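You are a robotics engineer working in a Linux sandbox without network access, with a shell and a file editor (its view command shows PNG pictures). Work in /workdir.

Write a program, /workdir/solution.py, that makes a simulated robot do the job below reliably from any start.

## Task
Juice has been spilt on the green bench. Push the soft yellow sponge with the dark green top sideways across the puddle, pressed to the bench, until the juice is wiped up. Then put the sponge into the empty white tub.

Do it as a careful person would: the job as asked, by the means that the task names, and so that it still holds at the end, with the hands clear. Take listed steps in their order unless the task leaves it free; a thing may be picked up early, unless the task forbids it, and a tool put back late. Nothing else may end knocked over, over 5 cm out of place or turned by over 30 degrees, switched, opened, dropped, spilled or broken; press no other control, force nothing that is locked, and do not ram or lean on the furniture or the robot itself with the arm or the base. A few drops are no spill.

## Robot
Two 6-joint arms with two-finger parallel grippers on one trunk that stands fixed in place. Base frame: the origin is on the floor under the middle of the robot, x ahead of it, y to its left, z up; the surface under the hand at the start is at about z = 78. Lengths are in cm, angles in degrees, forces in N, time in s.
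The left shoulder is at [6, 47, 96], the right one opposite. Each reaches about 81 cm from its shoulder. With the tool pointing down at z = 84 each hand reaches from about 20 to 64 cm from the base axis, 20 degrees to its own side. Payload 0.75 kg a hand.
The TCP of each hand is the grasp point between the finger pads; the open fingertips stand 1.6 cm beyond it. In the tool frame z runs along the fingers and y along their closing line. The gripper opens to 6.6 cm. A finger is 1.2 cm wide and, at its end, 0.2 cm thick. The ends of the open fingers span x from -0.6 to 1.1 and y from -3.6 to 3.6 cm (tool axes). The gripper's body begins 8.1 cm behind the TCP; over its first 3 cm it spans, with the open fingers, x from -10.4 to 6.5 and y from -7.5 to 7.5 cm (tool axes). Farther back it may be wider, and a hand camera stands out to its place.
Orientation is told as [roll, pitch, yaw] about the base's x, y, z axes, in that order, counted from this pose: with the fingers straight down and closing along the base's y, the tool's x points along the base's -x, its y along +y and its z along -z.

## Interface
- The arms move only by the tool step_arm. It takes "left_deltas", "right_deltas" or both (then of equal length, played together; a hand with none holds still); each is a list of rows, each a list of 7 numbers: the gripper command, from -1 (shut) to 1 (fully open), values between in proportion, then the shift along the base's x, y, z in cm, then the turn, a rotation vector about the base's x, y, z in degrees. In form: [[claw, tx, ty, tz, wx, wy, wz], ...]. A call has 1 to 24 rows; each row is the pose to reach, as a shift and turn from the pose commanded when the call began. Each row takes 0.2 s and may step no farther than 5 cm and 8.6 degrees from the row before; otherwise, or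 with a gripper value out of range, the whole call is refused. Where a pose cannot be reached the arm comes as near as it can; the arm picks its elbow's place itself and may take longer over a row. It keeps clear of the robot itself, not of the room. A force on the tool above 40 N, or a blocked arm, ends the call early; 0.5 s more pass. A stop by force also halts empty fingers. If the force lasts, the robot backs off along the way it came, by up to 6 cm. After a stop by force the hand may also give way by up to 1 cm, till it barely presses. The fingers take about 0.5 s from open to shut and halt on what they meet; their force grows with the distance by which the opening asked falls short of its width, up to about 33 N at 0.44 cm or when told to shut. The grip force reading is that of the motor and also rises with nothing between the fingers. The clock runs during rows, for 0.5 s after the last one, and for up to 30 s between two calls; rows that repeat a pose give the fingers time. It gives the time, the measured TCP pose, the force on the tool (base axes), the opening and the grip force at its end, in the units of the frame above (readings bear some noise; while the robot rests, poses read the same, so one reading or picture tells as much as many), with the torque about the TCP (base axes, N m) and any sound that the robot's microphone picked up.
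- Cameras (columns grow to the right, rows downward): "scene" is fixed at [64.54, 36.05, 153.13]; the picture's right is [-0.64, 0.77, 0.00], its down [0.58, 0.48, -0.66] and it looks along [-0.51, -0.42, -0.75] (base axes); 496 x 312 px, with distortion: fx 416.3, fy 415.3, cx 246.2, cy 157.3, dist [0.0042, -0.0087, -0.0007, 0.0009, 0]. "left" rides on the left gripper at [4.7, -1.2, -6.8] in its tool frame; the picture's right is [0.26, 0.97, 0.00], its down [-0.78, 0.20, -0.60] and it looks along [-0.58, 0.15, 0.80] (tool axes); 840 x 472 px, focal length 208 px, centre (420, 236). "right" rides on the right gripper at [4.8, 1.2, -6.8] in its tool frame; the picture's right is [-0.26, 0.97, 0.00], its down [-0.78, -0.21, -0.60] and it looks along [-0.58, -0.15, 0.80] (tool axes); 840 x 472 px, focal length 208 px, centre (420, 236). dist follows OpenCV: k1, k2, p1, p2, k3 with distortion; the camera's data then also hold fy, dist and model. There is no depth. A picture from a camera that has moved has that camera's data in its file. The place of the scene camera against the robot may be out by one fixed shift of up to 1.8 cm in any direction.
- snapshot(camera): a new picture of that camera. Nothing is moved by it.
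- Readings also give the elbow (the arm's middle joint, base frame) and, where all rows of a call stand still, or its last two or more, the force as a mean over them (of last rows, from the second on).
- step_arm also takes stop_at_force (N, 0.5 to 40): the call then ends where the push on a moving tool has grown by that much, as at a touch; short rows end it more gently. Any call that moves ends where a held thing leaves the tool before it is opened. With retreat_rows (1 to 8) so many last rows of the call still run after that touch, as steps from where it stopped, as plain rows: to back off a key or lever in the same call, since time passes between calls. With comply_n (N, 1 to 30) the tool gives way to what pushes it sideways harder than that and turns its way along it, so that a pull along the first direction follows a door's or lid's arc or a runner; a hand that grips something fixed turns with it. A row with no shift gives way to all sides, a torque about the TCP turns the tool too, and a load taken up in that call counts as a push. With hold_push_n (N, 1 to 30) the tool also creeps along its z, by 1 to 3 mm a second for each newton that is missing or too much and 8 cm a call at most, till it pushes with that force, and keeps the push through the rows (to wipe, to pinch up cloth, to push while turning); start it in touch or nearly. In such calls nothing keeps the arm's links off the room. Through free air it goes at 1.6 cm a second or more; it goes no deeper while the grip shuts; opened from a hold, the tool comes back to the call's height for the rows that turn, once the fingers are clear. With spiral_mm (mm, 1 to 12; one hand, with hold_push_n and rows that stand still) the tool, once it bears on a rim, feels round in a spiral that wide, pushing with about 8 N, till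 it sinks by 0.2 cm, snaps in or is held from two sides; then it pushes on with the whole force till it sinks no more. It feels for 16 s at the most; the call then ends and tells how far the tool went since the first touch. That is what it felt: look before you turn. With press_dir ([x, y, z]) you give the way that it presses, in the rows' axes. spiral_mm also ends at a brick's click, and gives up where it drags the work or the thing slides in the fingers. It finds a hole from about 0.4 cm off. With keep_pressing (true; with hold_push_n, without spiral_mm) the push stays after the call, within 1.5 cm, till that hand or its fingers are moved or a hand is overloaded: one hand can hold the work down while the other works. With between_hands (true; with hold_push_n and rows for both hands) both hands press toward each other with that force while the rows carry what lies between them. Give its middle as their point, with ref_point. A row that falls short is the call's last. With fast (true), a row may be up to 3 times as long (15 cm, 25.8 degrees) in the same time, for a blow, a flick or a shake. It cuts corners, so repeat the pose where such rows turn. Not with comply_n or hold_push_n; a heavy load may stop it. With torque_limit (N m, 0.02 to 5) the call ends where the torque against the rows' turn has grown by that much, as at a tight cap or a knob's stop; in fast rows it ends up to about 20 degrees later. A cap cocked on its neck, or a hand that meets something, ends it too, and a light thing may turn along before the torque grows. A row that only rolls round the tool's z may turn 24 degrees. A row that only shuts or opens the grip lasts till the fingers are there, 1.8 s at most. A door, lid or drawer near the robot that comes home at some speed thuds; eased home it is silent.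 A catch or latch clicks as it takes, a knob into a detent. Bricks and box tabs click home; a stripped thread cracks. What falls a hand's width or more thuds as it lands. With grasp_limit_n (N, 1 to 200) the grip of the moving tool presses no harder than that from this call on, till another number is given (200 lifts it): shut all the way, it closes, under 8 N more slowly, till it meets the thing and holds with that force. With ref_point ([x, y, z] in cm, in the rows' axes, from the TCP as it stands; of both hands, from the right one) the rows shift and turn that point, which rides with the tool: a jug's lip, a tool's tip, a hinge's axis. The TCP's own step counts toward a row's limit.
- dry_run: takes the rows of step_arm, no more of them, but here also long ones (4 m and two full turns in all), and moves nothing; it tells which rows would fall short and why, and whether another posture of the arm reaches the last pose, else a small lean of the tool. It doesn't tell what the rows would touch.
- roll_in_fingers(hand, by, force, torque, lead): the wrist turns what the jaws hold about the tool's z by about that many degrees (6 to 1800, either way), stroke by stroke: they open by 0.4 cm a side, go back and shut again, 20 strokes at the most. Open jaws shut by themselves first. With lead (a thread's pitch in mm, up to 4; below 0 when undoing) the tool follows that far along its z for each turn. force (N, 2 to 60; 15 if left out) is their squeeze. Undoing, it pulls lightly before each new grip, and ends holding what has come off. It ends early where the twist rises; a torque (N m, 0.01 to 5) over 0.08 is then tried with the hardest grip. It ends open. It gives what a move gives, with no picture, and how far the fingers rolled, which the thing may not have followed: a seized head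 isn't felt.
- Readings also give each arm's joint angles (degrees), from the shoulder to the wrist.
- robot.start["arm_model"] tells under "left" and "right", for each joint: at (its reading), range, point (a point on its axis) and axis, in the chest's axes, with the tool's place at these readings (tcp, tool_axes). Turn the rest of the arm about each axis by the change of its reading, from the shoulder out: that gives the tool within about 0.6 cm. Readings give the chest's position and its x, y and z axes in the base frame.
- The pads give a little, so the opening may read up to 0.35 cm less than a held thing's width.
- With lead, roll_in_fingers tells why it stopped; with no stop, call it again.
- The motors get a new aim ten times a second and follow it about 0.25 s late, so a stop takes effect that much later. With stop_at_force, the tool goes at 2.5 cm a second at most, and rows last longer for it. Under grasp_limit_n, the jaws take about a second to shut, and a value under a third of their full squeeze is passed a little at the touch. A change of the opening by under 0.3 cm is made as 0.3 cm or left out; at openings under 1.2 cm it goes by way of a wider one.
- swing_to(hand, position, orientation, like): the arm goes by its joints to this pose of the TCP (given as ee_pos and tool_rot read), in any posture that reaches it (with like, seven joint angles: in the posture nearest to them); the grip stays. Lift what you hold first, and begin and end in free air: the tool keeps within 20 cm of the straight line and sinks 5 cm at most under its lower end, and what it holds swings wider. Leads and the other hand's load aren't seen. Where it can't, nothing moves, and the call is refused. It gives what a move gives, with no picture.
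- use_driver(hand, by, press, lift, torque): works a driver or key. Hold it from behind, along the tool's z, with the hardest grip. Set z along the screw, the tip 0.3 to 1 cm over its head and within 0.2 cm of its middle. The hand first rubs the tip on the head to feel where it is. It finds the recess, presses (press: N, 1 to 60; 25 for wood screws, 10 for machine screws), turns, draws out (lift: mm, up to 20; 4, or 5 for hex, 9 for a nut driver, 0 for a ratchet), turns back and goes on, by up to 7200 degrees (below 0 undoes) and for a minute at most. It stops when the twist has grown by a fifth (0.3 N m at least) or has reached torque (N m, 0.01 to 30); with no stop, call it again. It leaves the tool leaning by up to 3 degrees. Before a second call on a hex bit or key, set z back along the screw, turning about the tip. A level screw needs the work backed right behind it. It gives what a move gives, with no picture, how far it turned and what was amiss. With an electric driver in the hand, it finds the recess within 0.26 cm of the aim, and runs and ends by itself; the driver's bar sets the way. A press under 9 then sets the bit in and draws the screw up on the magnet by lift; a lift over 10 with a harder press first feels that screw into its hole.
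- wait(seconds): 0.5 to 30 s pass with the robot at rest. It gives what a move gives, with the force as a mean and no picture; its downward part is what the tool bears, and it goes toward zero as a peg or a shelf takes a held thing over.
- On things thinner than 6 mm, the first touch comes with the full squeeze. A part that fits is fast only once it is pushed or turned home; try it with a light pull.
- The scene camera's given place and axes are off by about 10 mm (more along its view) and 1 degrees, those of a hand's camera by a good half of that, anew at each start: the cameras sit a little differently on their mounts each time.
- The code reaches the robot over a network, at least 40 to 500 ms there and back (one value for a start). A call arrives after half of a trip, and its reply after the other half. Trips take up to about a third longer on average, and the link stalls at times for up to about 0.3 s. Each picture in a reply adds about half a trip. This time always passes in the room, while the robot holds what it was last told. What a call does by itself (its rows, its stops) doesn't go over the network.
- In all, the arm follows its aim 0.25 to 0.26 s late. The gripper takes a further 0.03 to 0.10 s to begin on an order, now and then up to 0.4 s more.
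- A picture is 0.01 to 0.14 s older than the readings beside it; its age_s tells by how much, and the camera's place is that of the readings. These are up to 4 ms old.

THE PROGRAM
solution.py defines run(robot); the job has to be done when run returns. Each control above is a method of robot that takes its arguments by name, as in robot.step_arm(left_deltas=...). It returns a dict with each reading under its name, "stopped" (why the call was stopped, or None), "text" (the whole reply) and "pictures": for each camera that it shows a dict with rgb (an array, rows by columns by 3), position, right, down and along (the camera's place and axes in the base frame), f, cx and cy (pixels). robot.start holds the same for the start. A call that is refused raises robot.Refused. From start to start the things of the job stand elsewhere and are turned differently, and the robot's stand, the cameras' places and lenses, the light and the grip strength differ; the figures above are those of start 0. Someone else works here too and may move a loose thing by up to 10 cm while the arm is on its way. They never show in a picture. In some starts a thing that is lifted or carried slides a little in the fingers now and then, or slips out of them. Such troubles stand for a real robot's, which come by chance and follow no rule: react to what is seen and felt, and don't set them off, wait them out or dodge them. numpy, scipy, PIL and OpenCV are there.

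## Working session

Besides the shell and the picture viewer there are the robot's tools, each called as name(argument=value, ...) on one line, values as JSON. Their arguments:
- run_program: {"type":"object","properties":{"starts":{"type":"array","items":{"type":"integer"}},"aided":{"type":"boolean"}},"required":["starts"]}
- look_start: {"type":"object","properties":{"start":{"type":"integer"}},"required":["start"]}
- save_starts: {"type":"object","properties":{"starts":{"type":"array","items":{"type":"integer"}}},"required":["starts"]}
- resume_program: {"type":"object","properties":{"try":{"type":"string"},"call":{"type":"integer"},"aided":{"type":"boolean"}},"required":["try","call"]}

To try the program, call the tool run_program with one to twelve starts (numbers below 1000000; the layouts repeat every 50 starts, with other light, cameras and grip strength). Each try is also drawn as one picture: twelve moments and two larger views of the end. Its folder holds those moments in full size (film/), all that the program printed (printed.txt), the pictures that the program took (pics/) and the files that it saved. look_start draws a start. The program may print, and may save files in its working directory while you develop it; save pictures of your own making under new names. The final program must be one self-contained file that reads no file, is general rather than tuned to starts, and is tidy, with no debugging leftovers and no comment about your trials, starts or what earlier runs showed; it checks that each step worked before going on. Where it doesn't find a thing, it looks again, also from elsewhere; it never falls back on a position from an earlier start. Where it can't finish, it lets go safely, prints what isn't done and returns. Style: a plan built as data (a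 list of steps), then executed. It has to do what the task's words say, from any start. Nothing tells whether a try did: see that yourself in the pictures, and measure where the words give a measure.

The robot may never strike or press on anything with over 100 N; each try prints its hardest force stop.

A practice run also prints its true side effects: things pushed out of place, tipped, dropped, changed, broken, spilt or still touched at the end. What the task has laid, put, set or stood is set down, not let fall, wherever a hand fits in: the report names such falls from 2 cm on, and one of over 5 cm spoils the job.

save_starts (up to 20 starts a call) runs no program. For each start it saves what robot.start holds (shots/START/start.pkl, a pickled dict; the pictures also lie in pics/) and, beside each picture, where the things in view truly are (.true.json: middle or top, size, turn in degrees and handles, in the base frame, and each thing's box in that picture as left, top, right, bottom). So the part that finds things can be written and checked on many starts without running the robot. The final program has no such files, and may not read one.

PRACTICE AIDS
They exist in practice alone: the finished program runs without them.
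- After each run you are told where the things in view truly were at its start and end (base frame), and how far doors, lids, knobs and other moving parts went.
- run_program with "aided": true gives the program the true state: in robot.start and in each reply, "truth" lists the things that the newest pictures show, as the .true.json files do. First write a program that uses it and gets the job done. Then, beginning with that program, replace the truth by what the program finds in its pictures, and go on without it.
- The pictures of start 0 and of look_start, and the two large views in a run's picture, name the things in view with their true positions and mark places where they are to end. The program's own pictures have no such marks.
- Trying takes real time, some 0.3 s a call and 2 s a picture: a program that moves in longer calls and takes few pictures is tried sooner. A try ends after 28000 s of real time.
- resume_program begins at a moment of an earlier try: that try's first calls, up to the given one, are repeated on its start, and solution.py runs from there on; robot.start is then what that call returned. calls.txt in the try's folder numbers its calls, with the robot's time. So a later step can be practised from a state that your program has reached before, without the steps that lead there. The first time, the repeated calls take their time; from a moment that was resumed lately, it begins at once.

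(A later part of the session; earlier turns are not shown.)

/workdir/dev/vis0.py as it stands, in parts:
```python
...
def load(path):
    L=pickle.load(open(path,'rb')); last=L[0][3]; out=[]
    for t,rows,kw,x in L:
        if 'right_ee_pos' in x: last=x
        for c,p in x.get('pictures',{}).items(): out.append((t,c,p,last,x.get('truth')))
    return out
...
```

View /workdir/start0/pics/000_scene.png

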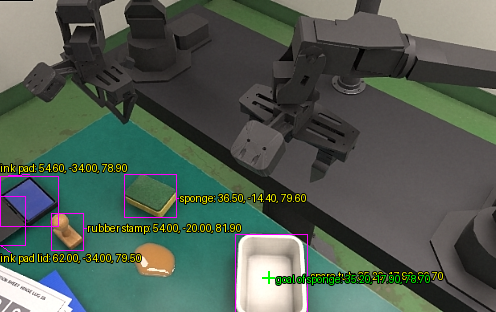

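```bash
cd /workdir && cat dev/lst.py && python3 dev/lst.py; ls runs/003_start0 runs/003_start0/film runs/003_start0/pics; cat runs/003_start0/printed.txt | head -60; nproc; free -g
```

```text
import pickle,json,numpy as np,sys,glob
from scipy.spatial.transform import Rotation as Ro
names=set()
for i in sorted(int(p.split('/')[1]) for p in glob.glob('shots/*')):
    T={}
    for c in ['scene','left','right']:
        for t in json.load(open(f'shots/{i}/pics/000_{c}.true.json'))['things']:
            T[t['name']]=t; names.add(t['name'])
    d=pickle.load(open(f'shots/{i}/start.pkl','rb'))
    s=T['sponge']; c=np.array(s['corners'])
    e1=c[1]-c[0]; e2=c[2]-c[1]
    R=Ro.from_euler('xyz',d['right_tool_rot'],degrees=True).as_matrix()@np.diag([-1,1,-1])
    p=d['pictures']['right']
    print(i,'sp',s['centre'],s['top_z'],'len %.1f %.1f'%(np.hypot(*e1[:2]),np.hypot(*e2[:2])),'yaw %.0f'%np.degrees(np.arctan2(e1[1],e1[0])),'tub',T['spare tub']['centre'],T['spare tub']['yaw'],'stamp',T.get('rubber stamp',{}).get('centre'),'R',np.round(d['right_ee_pos']),'L',np.round(d['left_ee_pos']),d['chest position'][2], 'cam',np.round(R.T@(p['position']-d['right_ee_pos']),1),np.round(R.T@p['along'],2),p['f'])
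print(names)
0 sp [36.5, -14.4, 79.6] 81.2 len 8.9 5.9 yaw -77 tub [35.2, 17.9, 80.7] 39.0 stamp [54.0, -20.0, 81.9] R [ 37. -20. 102.] L [ 31.  17. 109.] 96.01 cam [ 4.8  1.2 -6.8] [-0.58 -0.15  0.8 ] 208.3
1 sp [41.4, -21.3, 79.6] 81.2 len 6.0 8.9 yaw -51 tub [36.4, 27.6, 80.7] -106.0 stamp None R [ 27. -11. 108.] L [ 40.  23. 102.] 96.0 cam [ 4.7  1.2 -6.8] [-0.58 -0.15  0.8 ] 208.3
2 sp [42.6, -23.5, 79.6] 81.2 len 8.9 6.0 yaw -65 tub [30.5, 23.6, 80.7] -172.0 stamp [54.0, -15.0, 81.9] R [ 33. -12. 102.] L [ 32.  16. 110.] 96.01 cam [ 4.8  1.2 -6.8] [-0.58 -0.16  0.8 ] 208.3
3 sp [32.5, -23.6, 79.6] 81.2 len 8.9 6.0 yaw -65 tub [35.2, 18.0, 80.7] 163.0 stamp [54.0, -20.0, 81.9] R [ 39. -21. 102.] L [ 32.  14. 102.] 96.0 cam [ 4.7  1.3 -6.8] [-0.58 -0.15  0.8 ] 208.3
4 sp [34.2, -20.3, 79.6] 81.2 len 5.9 9.0 yaw -84 tub [37.4, 18.7, 80.7] -129.0 stamp [54.0, -20.0, 81.9] R [ 31. -17. 108.] L [ 32.  15. 102.] 95.99 cam [ 4.7  1.3 -6.8] [-0.58 -0.15  0.8 ] 208.3
5 sp [36.5, -28.1, 79.6] 81.2 len 6.0 9.0 yaw -81 tub [36.2, 11.2, 80.7] -96.0 stamp [54.0, -25.0, 81.9] R [ 30. -18. 108.] L [ 28.   6. 109.] 96.01 cam [ 4.8  1.2 -6.8] [-0.58 -0.15  0.8 ] 208.3
6 sp [31.4, -21.3, 79.6] 81.2 len 6.0 9.0 yaw -28 tub [35.5, 15.6, 80.7] -93.0 stamp None R [ 31. -18. 110.] L [ 34.  11. 102.] 96.0 cam [ 4.7  1.2 -6.8] [-0.58 -0.15  0.8 ] 208.3
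7 sp [40.7, -28.6, 79.6] 81.2 len 6.0 9.0 yaw -50 tub [39.4, 14.6, 80.7] 68.0 stamp [59.0, -20.0, 81.9] R [ 38. -18. 102.] L [ 34.   9. 102.] 96.01 cam [ 4.7  1.3 -6.8] [-0.58 -0.15  0.8 ] 208.3
8 sp [38.9, -12.7, 79.6] 81.2 len 6.0 9.0 yaw -79 tub [36.9, 13.3, 80.7] -144.0 stamp [59.0, -25.0, 81.9] R [ 33. -13. 102.] L [ 33.  14. 102.] 95.97 cam [ 4.7  1.2 -6.8] [-0.58 -0.15  0.8 ] 208.3
9 sp [36.1, -21.9, 79.6] 81.2 len 8.9 5.9 yaw -77 tub [29.4, 8.1, 80.7] 111.0 stamp [54.0, -20.0, 81.9] R [ 30. -19. 109.] L [ 35.   6. 102.] 96.02 cam [ 4.8  1.3 -6.8] [-0.58 -0.15  0.8 ] 208.3
10 sp [33.9, -17.8, 79.6] 81.2 len 9.0 6.0 yaw -17 tub [35.9, 17.0, 80.7] 47.0 stamp [54.0, -25.0, 81.9] R [ 27. -11. 108.] L [ 27.  10. 108.] 96.0 cam [ 4.8  1.3 -6.8] [-0.58 -0.15  0.8 ] 208.3
11 sp [40.3, -33.1, 79.6] 81.2 len 9.0 6.1 yaw -73 tub [30.0, 17.5, 80.7] -72.0 stamp [54.0, -25.0, 81.9] R [ 35. -23. 107.] L [ 28.   8. 108.] 96.0 cam [ 4.8  1.2 -6.8] [-0.58 -0.15  0.8 ] 208.3
12 sp [36.8, -31.7, 79.6] 81.2 len 6.0 8.9 yaw -54 tub [44.6, 6.6, 80.7] 4.0 stamp [59.0, -25.0, 81.9] R [ 43. -37. 106.] L [ 35.   6. 102.] 96.01 cam [ 4.8  1.3 -6.8] [-0.58 -0.15  0.8 ] 208.3
13 sp [32.0, -7.5, 79.6] 81.2 len 6.0 8.9 yaw -5 tub [34.3, 19.5, 80.7] -69.0 stamp [54.0, -20.0, 81.9] R [ 34. -10. 102.] L [ 30.  19. 114.] 96.0 cam [ 4.7  1.3 -6.8] [-0.58 -0.15  0.8 ] 208.3
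14 sp [30.9, -17.7, 79.6] 81.2 len 5.9 8.9 yaw -46 tub [36.2, 9.1, 80.7] 92.0 stamp [54.0, -25.0, 81.9] R [ 37. -20. 102.] L [ 28.   6. 109.] 96.0 cam [ 4.7  1.3 -6.8] [-0.58 -0.15  0.8 ] 208.3
15 sp [32.2, -15.9, 79.6] 81.2 len 6.0 9.0 yaw -18 tub [31.7, 14.6, 80.7] -67.0 stamp [54.0, -20.0, 81.9] R [ 32. -16. 106.] L [ 27.  10. 108.] 95.99 cam [ 4.7  1.2 -6.8] [-0.58 -0.15  0.8 ] 208.3
16 sp [37.2, -24.1, 79.6] 81.2 len 9.0 6.0 yaw -35 tub [32.1, 16.6, 80.7] -55.0 stamp None R [ 29. -20. 112.] L [ 33.  12. 102.] 96.0 cam [ 4.7  1.2 -6.8] [-0.58 -0.15  0.8 ] 208.3
17 sp [37.7, -18.2, 79.6] 81.2 len 6.0 9.0 yaw -62 tub [31.2, 15.5, 80.7] -147.0 stamp [54.0, -20.0, 81.9] R [ 37. -19. 102.] L [ 34.  11. 102.] 96.02 cam [ 4.5  1.3 -6.4] [-0.58 -0.15  0.8 ] 208.3
18 sp [28.8, -19.9, 79.6] 81.2 len 8.9 5.9 yaw -84 tub [40.2, 17.1, 80.7] 95.0 stamp None R [ 30. -19. 110.] L [ 32.  15. 102.] 96.0 cam [ 4.8  1.3 -6.8] [-0.58 -0.15  0.8 ] 208.3
19 sp [42.0, -20.5, 79.6] 81.2 len 8.9 6.0 yaw -74 tub [36.3, 16.0, 80.7] -134.0 stamp [54.0, -20.0, 81.9] R [ 36. -21. 105.] L [ 34.  11. 102.] 96.01 cam [ 4.7  1.3 -6.8] [-0.58 -0.15  0.8 ] 208.3
{'hinge lug', 'turquoise parts tub', 'white paper scrap', 'sponge', 'spare tub', 'rubber stamp', 'ink pad lid', 'ink pad'}
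runs/003_start0:
calls.txt
film
film.png
log.pkl
pics
printed.txt
solution.py

runs/003_start0/film:
00_0s.png
01_5s.png
02_7s.png
03_14s.png
04_19s.png
05_25s.png
06_26s.png
07_28s.png
08_29s.png
09_32s.png
10_33s.png
11_33s.png

runs/003_start0/pics:
000_left.json
000_left.png
000_right.json
000_right.png
000_scene.json
000_scene.png
008_right.json
008_right.png
009_scene.json
009_scene.png
011_right.json
011_right.png
013_right.json
013_right.png
016_right.json
016_right.png
018_right.json
018_right.png
019_scene.json
019_scene.png
022_right.json
022_right.png
023_left.json
023_left.png
034_scene.json
034_scene.png
035_right.json
035_right.png
037_scene.json
037_scene.png
038_left.json
038_left.png
040_scene.json
040_scene.png
041_left.json
041_left.png
043_scene.json
043_scene.png
044_left.json
044_left.png
046_scene.json
046_scene.png
047_left.json
047_left.png
049_right.json
049_right.png
050_scene.json
050_scene.png
88 t 2.6 pos [36.54, -14.58, 88.51] rot [0.3, -1.0, -76.8] F [3.3, 1.1, 5.1] w 6.6 0.1 stop None []
88 t 3.3 pos [36.47, -14.29, 88.04] rot [0.2, -0.3, -77.0] F [2.2, 2.5, 5.6] w 6.6 0.0 stop None []
84 t 4.3 pos [36.3, -14.19, 84.07] rot [0.0, 0.0, -77.2] F [2.3, 2.7, 5.6] w 6.6 0.2 stop None []
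84 t 5.0 pos [36.39, -14.37, 83.88] rot [0.0, 0.0, -77.3] F [2.2, 4.2, 4.4] w 6.6 0.1 stop None []
80 t 6.4 pos [36.57, -14.59, 80.77] rot [0.1, 0.1, -77.3] F [2.2, 3.1, 6.6] w 6.6 0.0 stop None []
80 t 7.2 pos [36.48, -14.69, 80.39] rot [-0.3, -0.2, -77.0] F [-10.3, -12.2, 3.4] w 6.6 0.0 stop None []
grip4 t 9.5 pos [36.51, -14.65, 80.35] rot [-0.3, -0.2, -76.8] F [-5.0, -6.4, 2.3] w 5.77 3.1 stop None []
[{'name': 'sponge', 'centre': [36.5, -14.4, 79.6], 'corners': [[32.6, -10.7, 78.3], [34.5, -19.4, 78.3], [40.3, -18.1, 78.3], [38.5, -9.4, 80.9]], 'top_z': 81.2}]
grip8 t 11.1 pos [36.52, -14.64, 80.35] rot [-0.4, -0.2, -76.8] F [-6.3, -7.5, 4.6] w 4.95 4.7 stop None []
[{'name': 'sponge', 'centre': [36.5, -14.4, 79.6], 'corners': [[32.6, -10.7, 78.3], [34.4, -19.3, 78.3], [40.4, -18.0, 78.3], [38.5, -9.4, 78.3]], 'top_z': 81.2}]
grip15 t 12.8 pos [36.55, -14.61, 80.37] rot [-0.3, -0.2, -76.8] F [-5.8, -7.5, 4.4] w 3.73 8.9 stop None []
[{'name': 'sponge', 'centre': [36.5, -14.4, 79.6], 'corners': [[32.6, -10.9, 78.4], [34.3, -19.2, 78.3], [40.4, -17.9, 78.3], [38.6, -9.5, 80.9]], 'top_z': 81.3}]
lift t 13.8 pos [36.0, -15.14, 82.39] rot [-2.1, -1.2, -76.9] F [-1.4, -0.5, -8.7] w 3.33 9.4 stop None []
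[{'name': 'sponge', 'centre': [35.9, -14.9, 81.5], 'corners': [[31.9, -11.5, 80.3], [33.6, -19.7, 80.4], [39.7, -18.3, 82.7], [38.0, -10.0, 82.6]], 'top_z': 83.2}]
pre t 16.6 pos [46.16, -11.61, 86.12] rot [1.5, 2.2, -0.1] F [-17.4, -14.2, -0.8] w 2.74 12.9 stop None []
pre t 17.3 pos [45.89, -11.93, 84.2] rot [0.2, 0.6, 0.6] F [8.8, 7.3, 3.0] w 2.74 12.2 stop None []
pre t 18.5 pos [45.94, -11.82, 82.32] rot [0.5, -0.6, 0.0] F [3.9, 2.9, 5.3] w 2.74 12.7 stop None []
pre t 19.2 pos [45.84, -11.84, 81.39] rot [-0.1, -0.5, 0.0] F [2.0, 2.6, 4.9] w 2.74 12.6 stop None []
down t 20.4 pos [45.77, -11.9, 80.98] rot [-0.3, -0.4, 0.0] F [4.2, 2.5, 4.4] w 2.74 12.3 stop None []
[{'name': 'sponge', 'centre': [45.5, -11.9, 79.9], 'corners': [[41.3, -8.8, 81.2], [41.5, -15.0, 78.8], [49.5, -15.1, 78.7], [49.5, -8.7, 78.8]], 'top_z': 81.7}]
down t 21.5 pos [45.8, -11.87, 80.64] rot [-0.2, -0.5, 0.0] F [3.1, 2.7, 6.5] w 2.74 12.3 stop None []
[{'name': 'sponge', 'centre': [45.5, -11.9, 79.7], 'corners': [[41.5, -8.6, 78.4], [41.5, -15.0, 78.5], [49.5, -15.1, 78.5], [49.5, -8.7, 78.5]], 'top_z': 81.4}]
down t 22.7 pos [45.83, -11.87, 80.37] rot [-0.1, -0.6, 0.0] F [0.8, 1.0, 7.1] w 2.74 13.7 stop None []
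[{'name': 'sponge', 'centre': [45.5, -11.8, 79.6], 'corners': [[41.4, -8.6, 78.4], [41.5, -14.9, 78.4], [49.6, -15.1, 78.4], [49.6, -8.8, 78.4]], 'top_z': 81.3}]
down t 23.9 pos [45.85, -11.84, 80.26] rot [0.1, -0.7, 0.0] F [2.0, 3.1, 10.4] w 2.76 13.5 stop None []
[{'name': 'sponge', 'centre': [45.5, -11.8, 79.6], 'corners': [[41.4, -8.6, 78.3], [41.5, -14.9, 78.4], [49.6, -15.0, 78.4], [49.6, -8.8, 78.3]], 'top_z': 81.3}]
down t 25.0 pos [45.87, -11.8, 80.18] rot [0.1, -0.8, 0.0] F [-2.6, -3.6, 12.6] w 2.76 13.6 stop None []
[{'name': 'sponge', 'centre': [45.5, -11.8, 79.6], 'corners': [[41.4, -8.6, 78.3], [41.5, -14.9, 78.4], [49.6, -15.0, 78.4], [49.6, -8.8, 78.3]], 'top_z': 81.3}]
down t 26.2 pos [45.92, -11.78, 80.09] rot [0.3, -1.0, 0.0] F [0.1, -0.6, 16.7] w 2.78 15.2 stop None []
[{'name': 'sponge', 'centre': [45.6, -11.8, 79.6], 'corners': [[41.4, -8.6, 78.3], [41.5, -14.8, 78.4], [49.6, -15.0, 78.4], [49.7, -8.8, 79.7]], 'top_z': 81.3}]
wipe t 27.7 pos [46.99, -9.4, 79.98] rot [-0.8, -1.1, -1.1] F [-17.9, -27.0, 17.4] w 2.83 16.7 stop None []
[{'name': 'sponge', 'centre': [46.6, -9.5, 79.6], 'corners': [[42.4, -12.5, 78.5], [50.5, -13.0, 78.5], [50.9, -6.7, 80.7], [42.5, -6.3, 79.6]], 'top_z': 81.3}]
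wipe t 29.2 pos [47.4, -5.65, 80.03] rot [-0.7, -1.3, -1.3] F [-16.3, -29.7, 13.9] w 2.83 15.8 stop None []
[{'name': 'sponge', 'centre': [47.1, -5.8, 79.6], 'corners': [[42.9, -8.8, 78.4], [51.0, -9.2, 78.5], [51.3, -2.9, 80.8], [43.0, -2.6, 80.8]], 'top_z': 81.3}]
wipe t 30.6 pos [47.4, -3.16, 80.03] rot [-0.6, -1.5, -1.5] F [-12.6, -26.5, 13.7] w 2.81 15.4 stop None []
[{'name': 'sponge', 'centre': [47.1, -3.3, 79.6], 'corners': [[43.0, -6.3, 78.4], [51.1, -6.7, 78.5], [51.3, -0.4, 80.8], [43.0, -0.1, 80.8]], 'top_z': 81.3}]
wipe t 31.8 pos [47.39, -2.98, 80.0] rot [-0.7, -1.6, -1.5] F [10.6, -2.7, 18.6] w 2.81 15.7 stop None []
[{'name': 'sponge', 'centre': [47.1, -3.2, 79.6], 'corners': [[42.9, -6.2, 78.4], [51.1, -6.5, 78.5], [51.3, -0.2, 80.8], [43.0, 0.1, 80.8]], 'top_z': 81.3}]
lift t 33.1 pos [45.33, -1.99, 80.72] rot [-1.5, 0.6, -0.1] F [-5.4, -6.2, -3.9] w 2.71 12.5 stop None []
2
               total        used        free      shared  buff/cache   available
Mem:               3           0           3           0           0           3
Swap:              0           0           0
```

View /workdir/runs/003_start0/film.png

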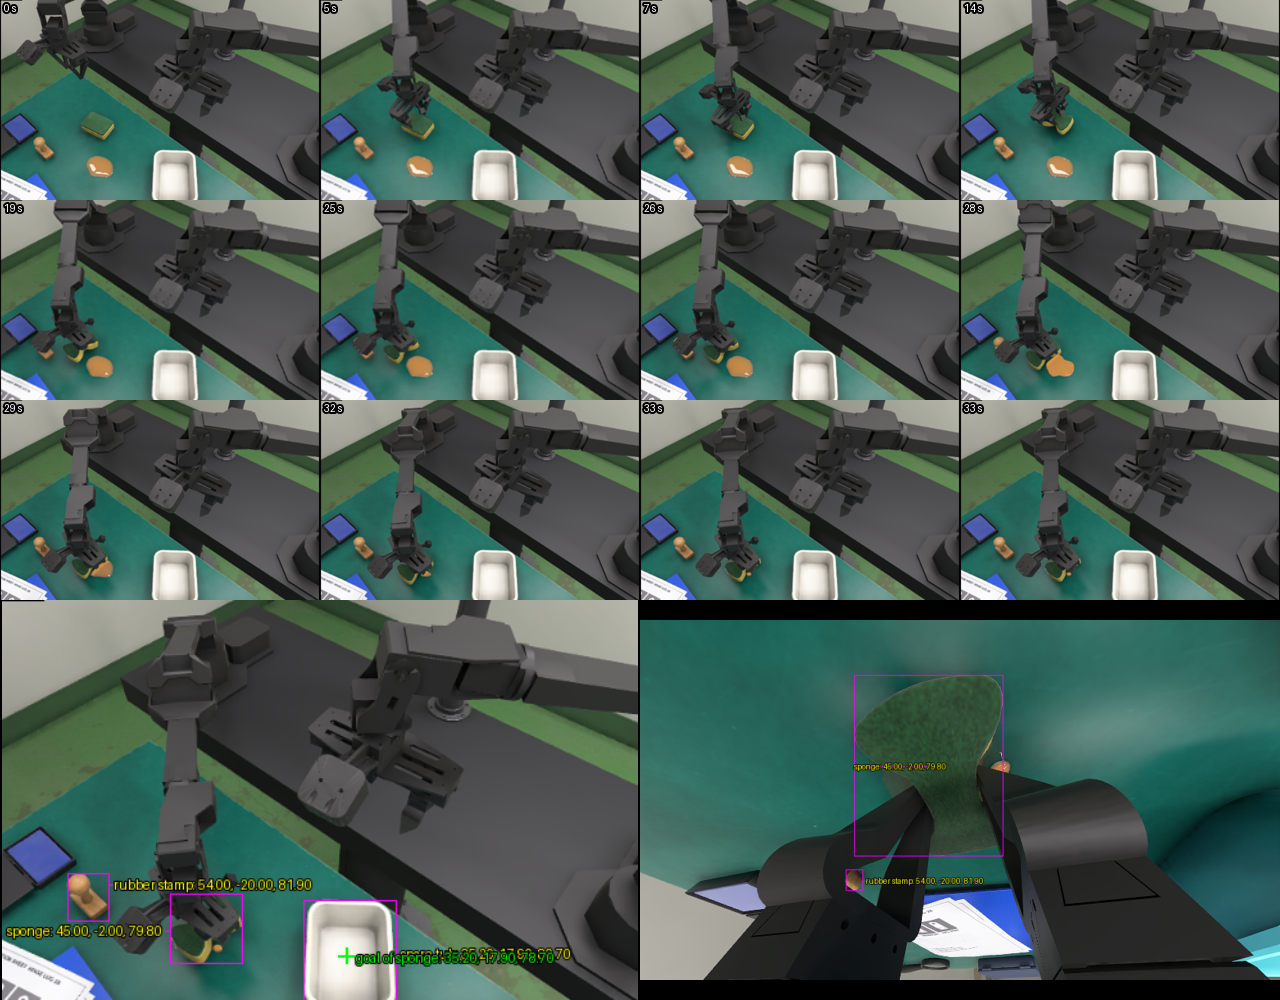

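```bash
cd /workdir && python3 - <<'E'
import pickle,numpy as np
d=pickle.load(open('shots/0/start.pkl','rb'))
print(d['arm_model']['right']); print(d['arm_model']['left']); print([k for k in d])
E
cat shots/0/pics/000_scene.true.json | head -c 2500
```

```text
{'at': [41.45, 10.78, 0.0, 83.55, 0.0, 86.39, 41.27], 'range': [[-175.0, 175.0], [-104.0, 70.0], [0.0, 0.0], [2.0, 178.0], [-175.0, 175.0], [-105.0, 126.0], [-175.0, 175.0]], 'point': [[6.0, -47.0, -4.8], [6.0, -47.0, 0.0], [6.0, -47.0, 0.0], [14.59, -39.41, 28.36], [29.54, -26.21, 26.85], [37.01, -19.61, 26.09], [36.91, -19.69, 15.62]], 'axis': [[0.0, 0.0, 1.0], [-0.662, 0.7495, 0.0], [0.0, 0.0, 0.0], [-0.662, 0.7495, 0.0], [0.7473, 0.6601, -0.0755], [-0.662, 0.7495, 0.0001], [-0.0095, -0.0083, -0.9999]], 'slides': [False, False, False, False, False, False, False], 'tcp': [36.83, -19.77, 6.12], 'tool_axes': [[-1.0, -0.0024, 0.0087], [-0.0024, 1.0, -0.0082], [-0.0087, -0.0083, -0.9999]]}
{'at': [50.21, 8.17, 0.0, 73.36, -0.01, 99.24, 50.12], 'range': [[-175.0, 175.0], [-104.0, 70.0], [0.0, 0.0], [2.0, 178.0], [-175.0, 175.0], [-105.0, 126.0], [-175.0, 175.0]], 'point': [[6.0, 47.0, -4.81], [6.0, 47.0, 0.0], [6.0, 47.0, 0.0], [12.5, 39.2, 28.85], [25.16, 24.0, 31.79], [31.49, 16.4, 33.27], [31.4, 16.5, 22.79]], 'axis': [[0.0, 0.0, -1.0], [0.7684, 0.64, 0.0], [0.0, 0.0, 0.0], [0.7684, 0.64, 0.0], [-0.633, 0.76, -0.1473], [0.7684, 0.64, 0.0002], [0.0084, -0.0104, 0.9999]], 'slides': [False, False, False, False, False, False, False], 'tcp': [31.33, 16.6, 13.29], 'tool_axes': [[-1.0, 0.0006, 0.0076], [0.0007, 0.9999, 0.0104], [-0.0076, 0.0104, -0.9999]]}
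['stopped', 'text', 'clock', 'left_ee_pos', 'left_tool_rot', 'left_force', 'left_wrist_torque', 'left_grip_width', 'left_gripper_force', 'left_joint angles', 'left_elbow', 'right_ee_pos', 'right_tool_rot', 'right_force', 'right_wrist_torque', 'right_grip_width', 'right_gripper_force', 'right_joint angles', 'right_elbow', 'chest position', 'chest axes', 'pictures', 'arm_model']
{"time_s": 0.0, "things": [{"name": "sponge", "centre": [36.5, -14.4, 79.6], "corners": [[32.6, -10.7, 78.3], [34.6, -19.4, 78.3], [40.4, -18.1, 78.3], [38.5, -9.4, 79.7]], "top_z": 81.2, "box": [124, 174, 176, 217]}, {"name": "spare tub", "centre": [35.2, 17.9, 80.7], "size": [16.4, 12.4, 5.5], "yaw": 39.0, "tilt": 0, "foot_top_z": [78.0, 83.5], "box": [235, 234, 307, 314]}, {"name": "rubber stamp", "centre": [54.0, -20.0, 81.9], "size": [6.2, 3.2, 7.8], "yaw": -90.0, "tilt": 0, "foot_top_z": [78.0, 85.8], "handles": [[54.0, -20.0, 84.1]], "box": [51, 213, 83, 250]}, {"name": "ink pad", "centre": [54.6, -34.0, 78.9], "size": [11.0, 7.6, 1.8], "yaw": 90.0, "tilt": 0, "foot_top_z": [78.0, 79.8], "box": [0, 176, 58, 226]}, {"name": "ink pad lid", "centre": [62.0, -34.0, 79.5], "handles": [[66.1, -34.0, 79.5]], "moves": "turns", "axis": [0.0, 1.0, 0.0], "pivot": [58.2, -34.0, 79.6], "now": 180.0, "shut_open": [0.0, 180.0], "box": [-4, 196, 25, 245]}, {"name": "hinge lug", "centre": [55.8, 26.1, 80.1], "size": [2.8, 2.1, 1.6], "yaw": -62.0, "tilt": 125, "foot_top_z": [78.3, 81.9]}, {"name": "hinge lug", "centre": [58.1, 22.4, 80.3], "size": [2.8, 2.1, 1.6], "yaw": -43.0, "tilt": 56, "foot_top_z": [78.7, 81.8]}, {"name": "hinge lug", "centre": [57.9, 18.1, 79.2], "size": [2.8, 2.1, 1.6], "yaw": -18.0, "tilt": 0, "foot_top_z": [78.4, 80.0]}, {"name": "hinge lug", "centre": [56.0, 29.5, 80.0], "size": [2.8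, 2.1, 1.6], "yaw": 118.0, "tilt": 36, "foot_top_z": [78.3, 81.6]}, {"name": "hinge lug", "centre": [58.4, 21.5, 79.4], "size": [2.8, 2.1, 1.6], "yaw": 1.0, "tilt": 90, "foot_top_z": [78.4, 80.5]}, {"name": "hinge lug", "centre": [59.0, 17.7, 79.5], "size": [2.8, 2.1, 1.6], "yaw": 93.0, "tilt": 21, "foot_top_z": [78.2, 80.9]}, {"name": "hinge lug", "centre": [59.0, 18.1, 79.8], "size": [2.8, 2.1, 1.6], "yaw": 178.0, "tilt": 134, "foot_top_z": [78.1, 81.5]}, {"name": "turquoise parts tub", "centre": [59.7, 25.8, 81.7], "size": [24.3, 16.8, 7.5], "yaw": 82.0, "tilt": 0, "foot_top_z": [78.0, 85.5]}, {"name": "hinge lug", "centre": [59.7, 19.7, 79.8], "size": [2.8, 2.1, 1.6], "yaw": 20.0, "tilt": 90, "foot_top_z": [78.4, 81.2]}, {"name": "hinge lug", "centre": [58.9, 22.6, 78.6], "size": [2.8, 2.1, 1.6], "yaw": 169.0, "tilt": 143, "foot_top_z": [76.9, 80.2]}, {"name": "hinge lug", "centre": [55.6, 31.7, 79.9], "size": [2.8, 2.1, 1.6], "yaw": -76.0, "tilt": 46, "foot_top_z": [78.4, 81.5]}]}
```

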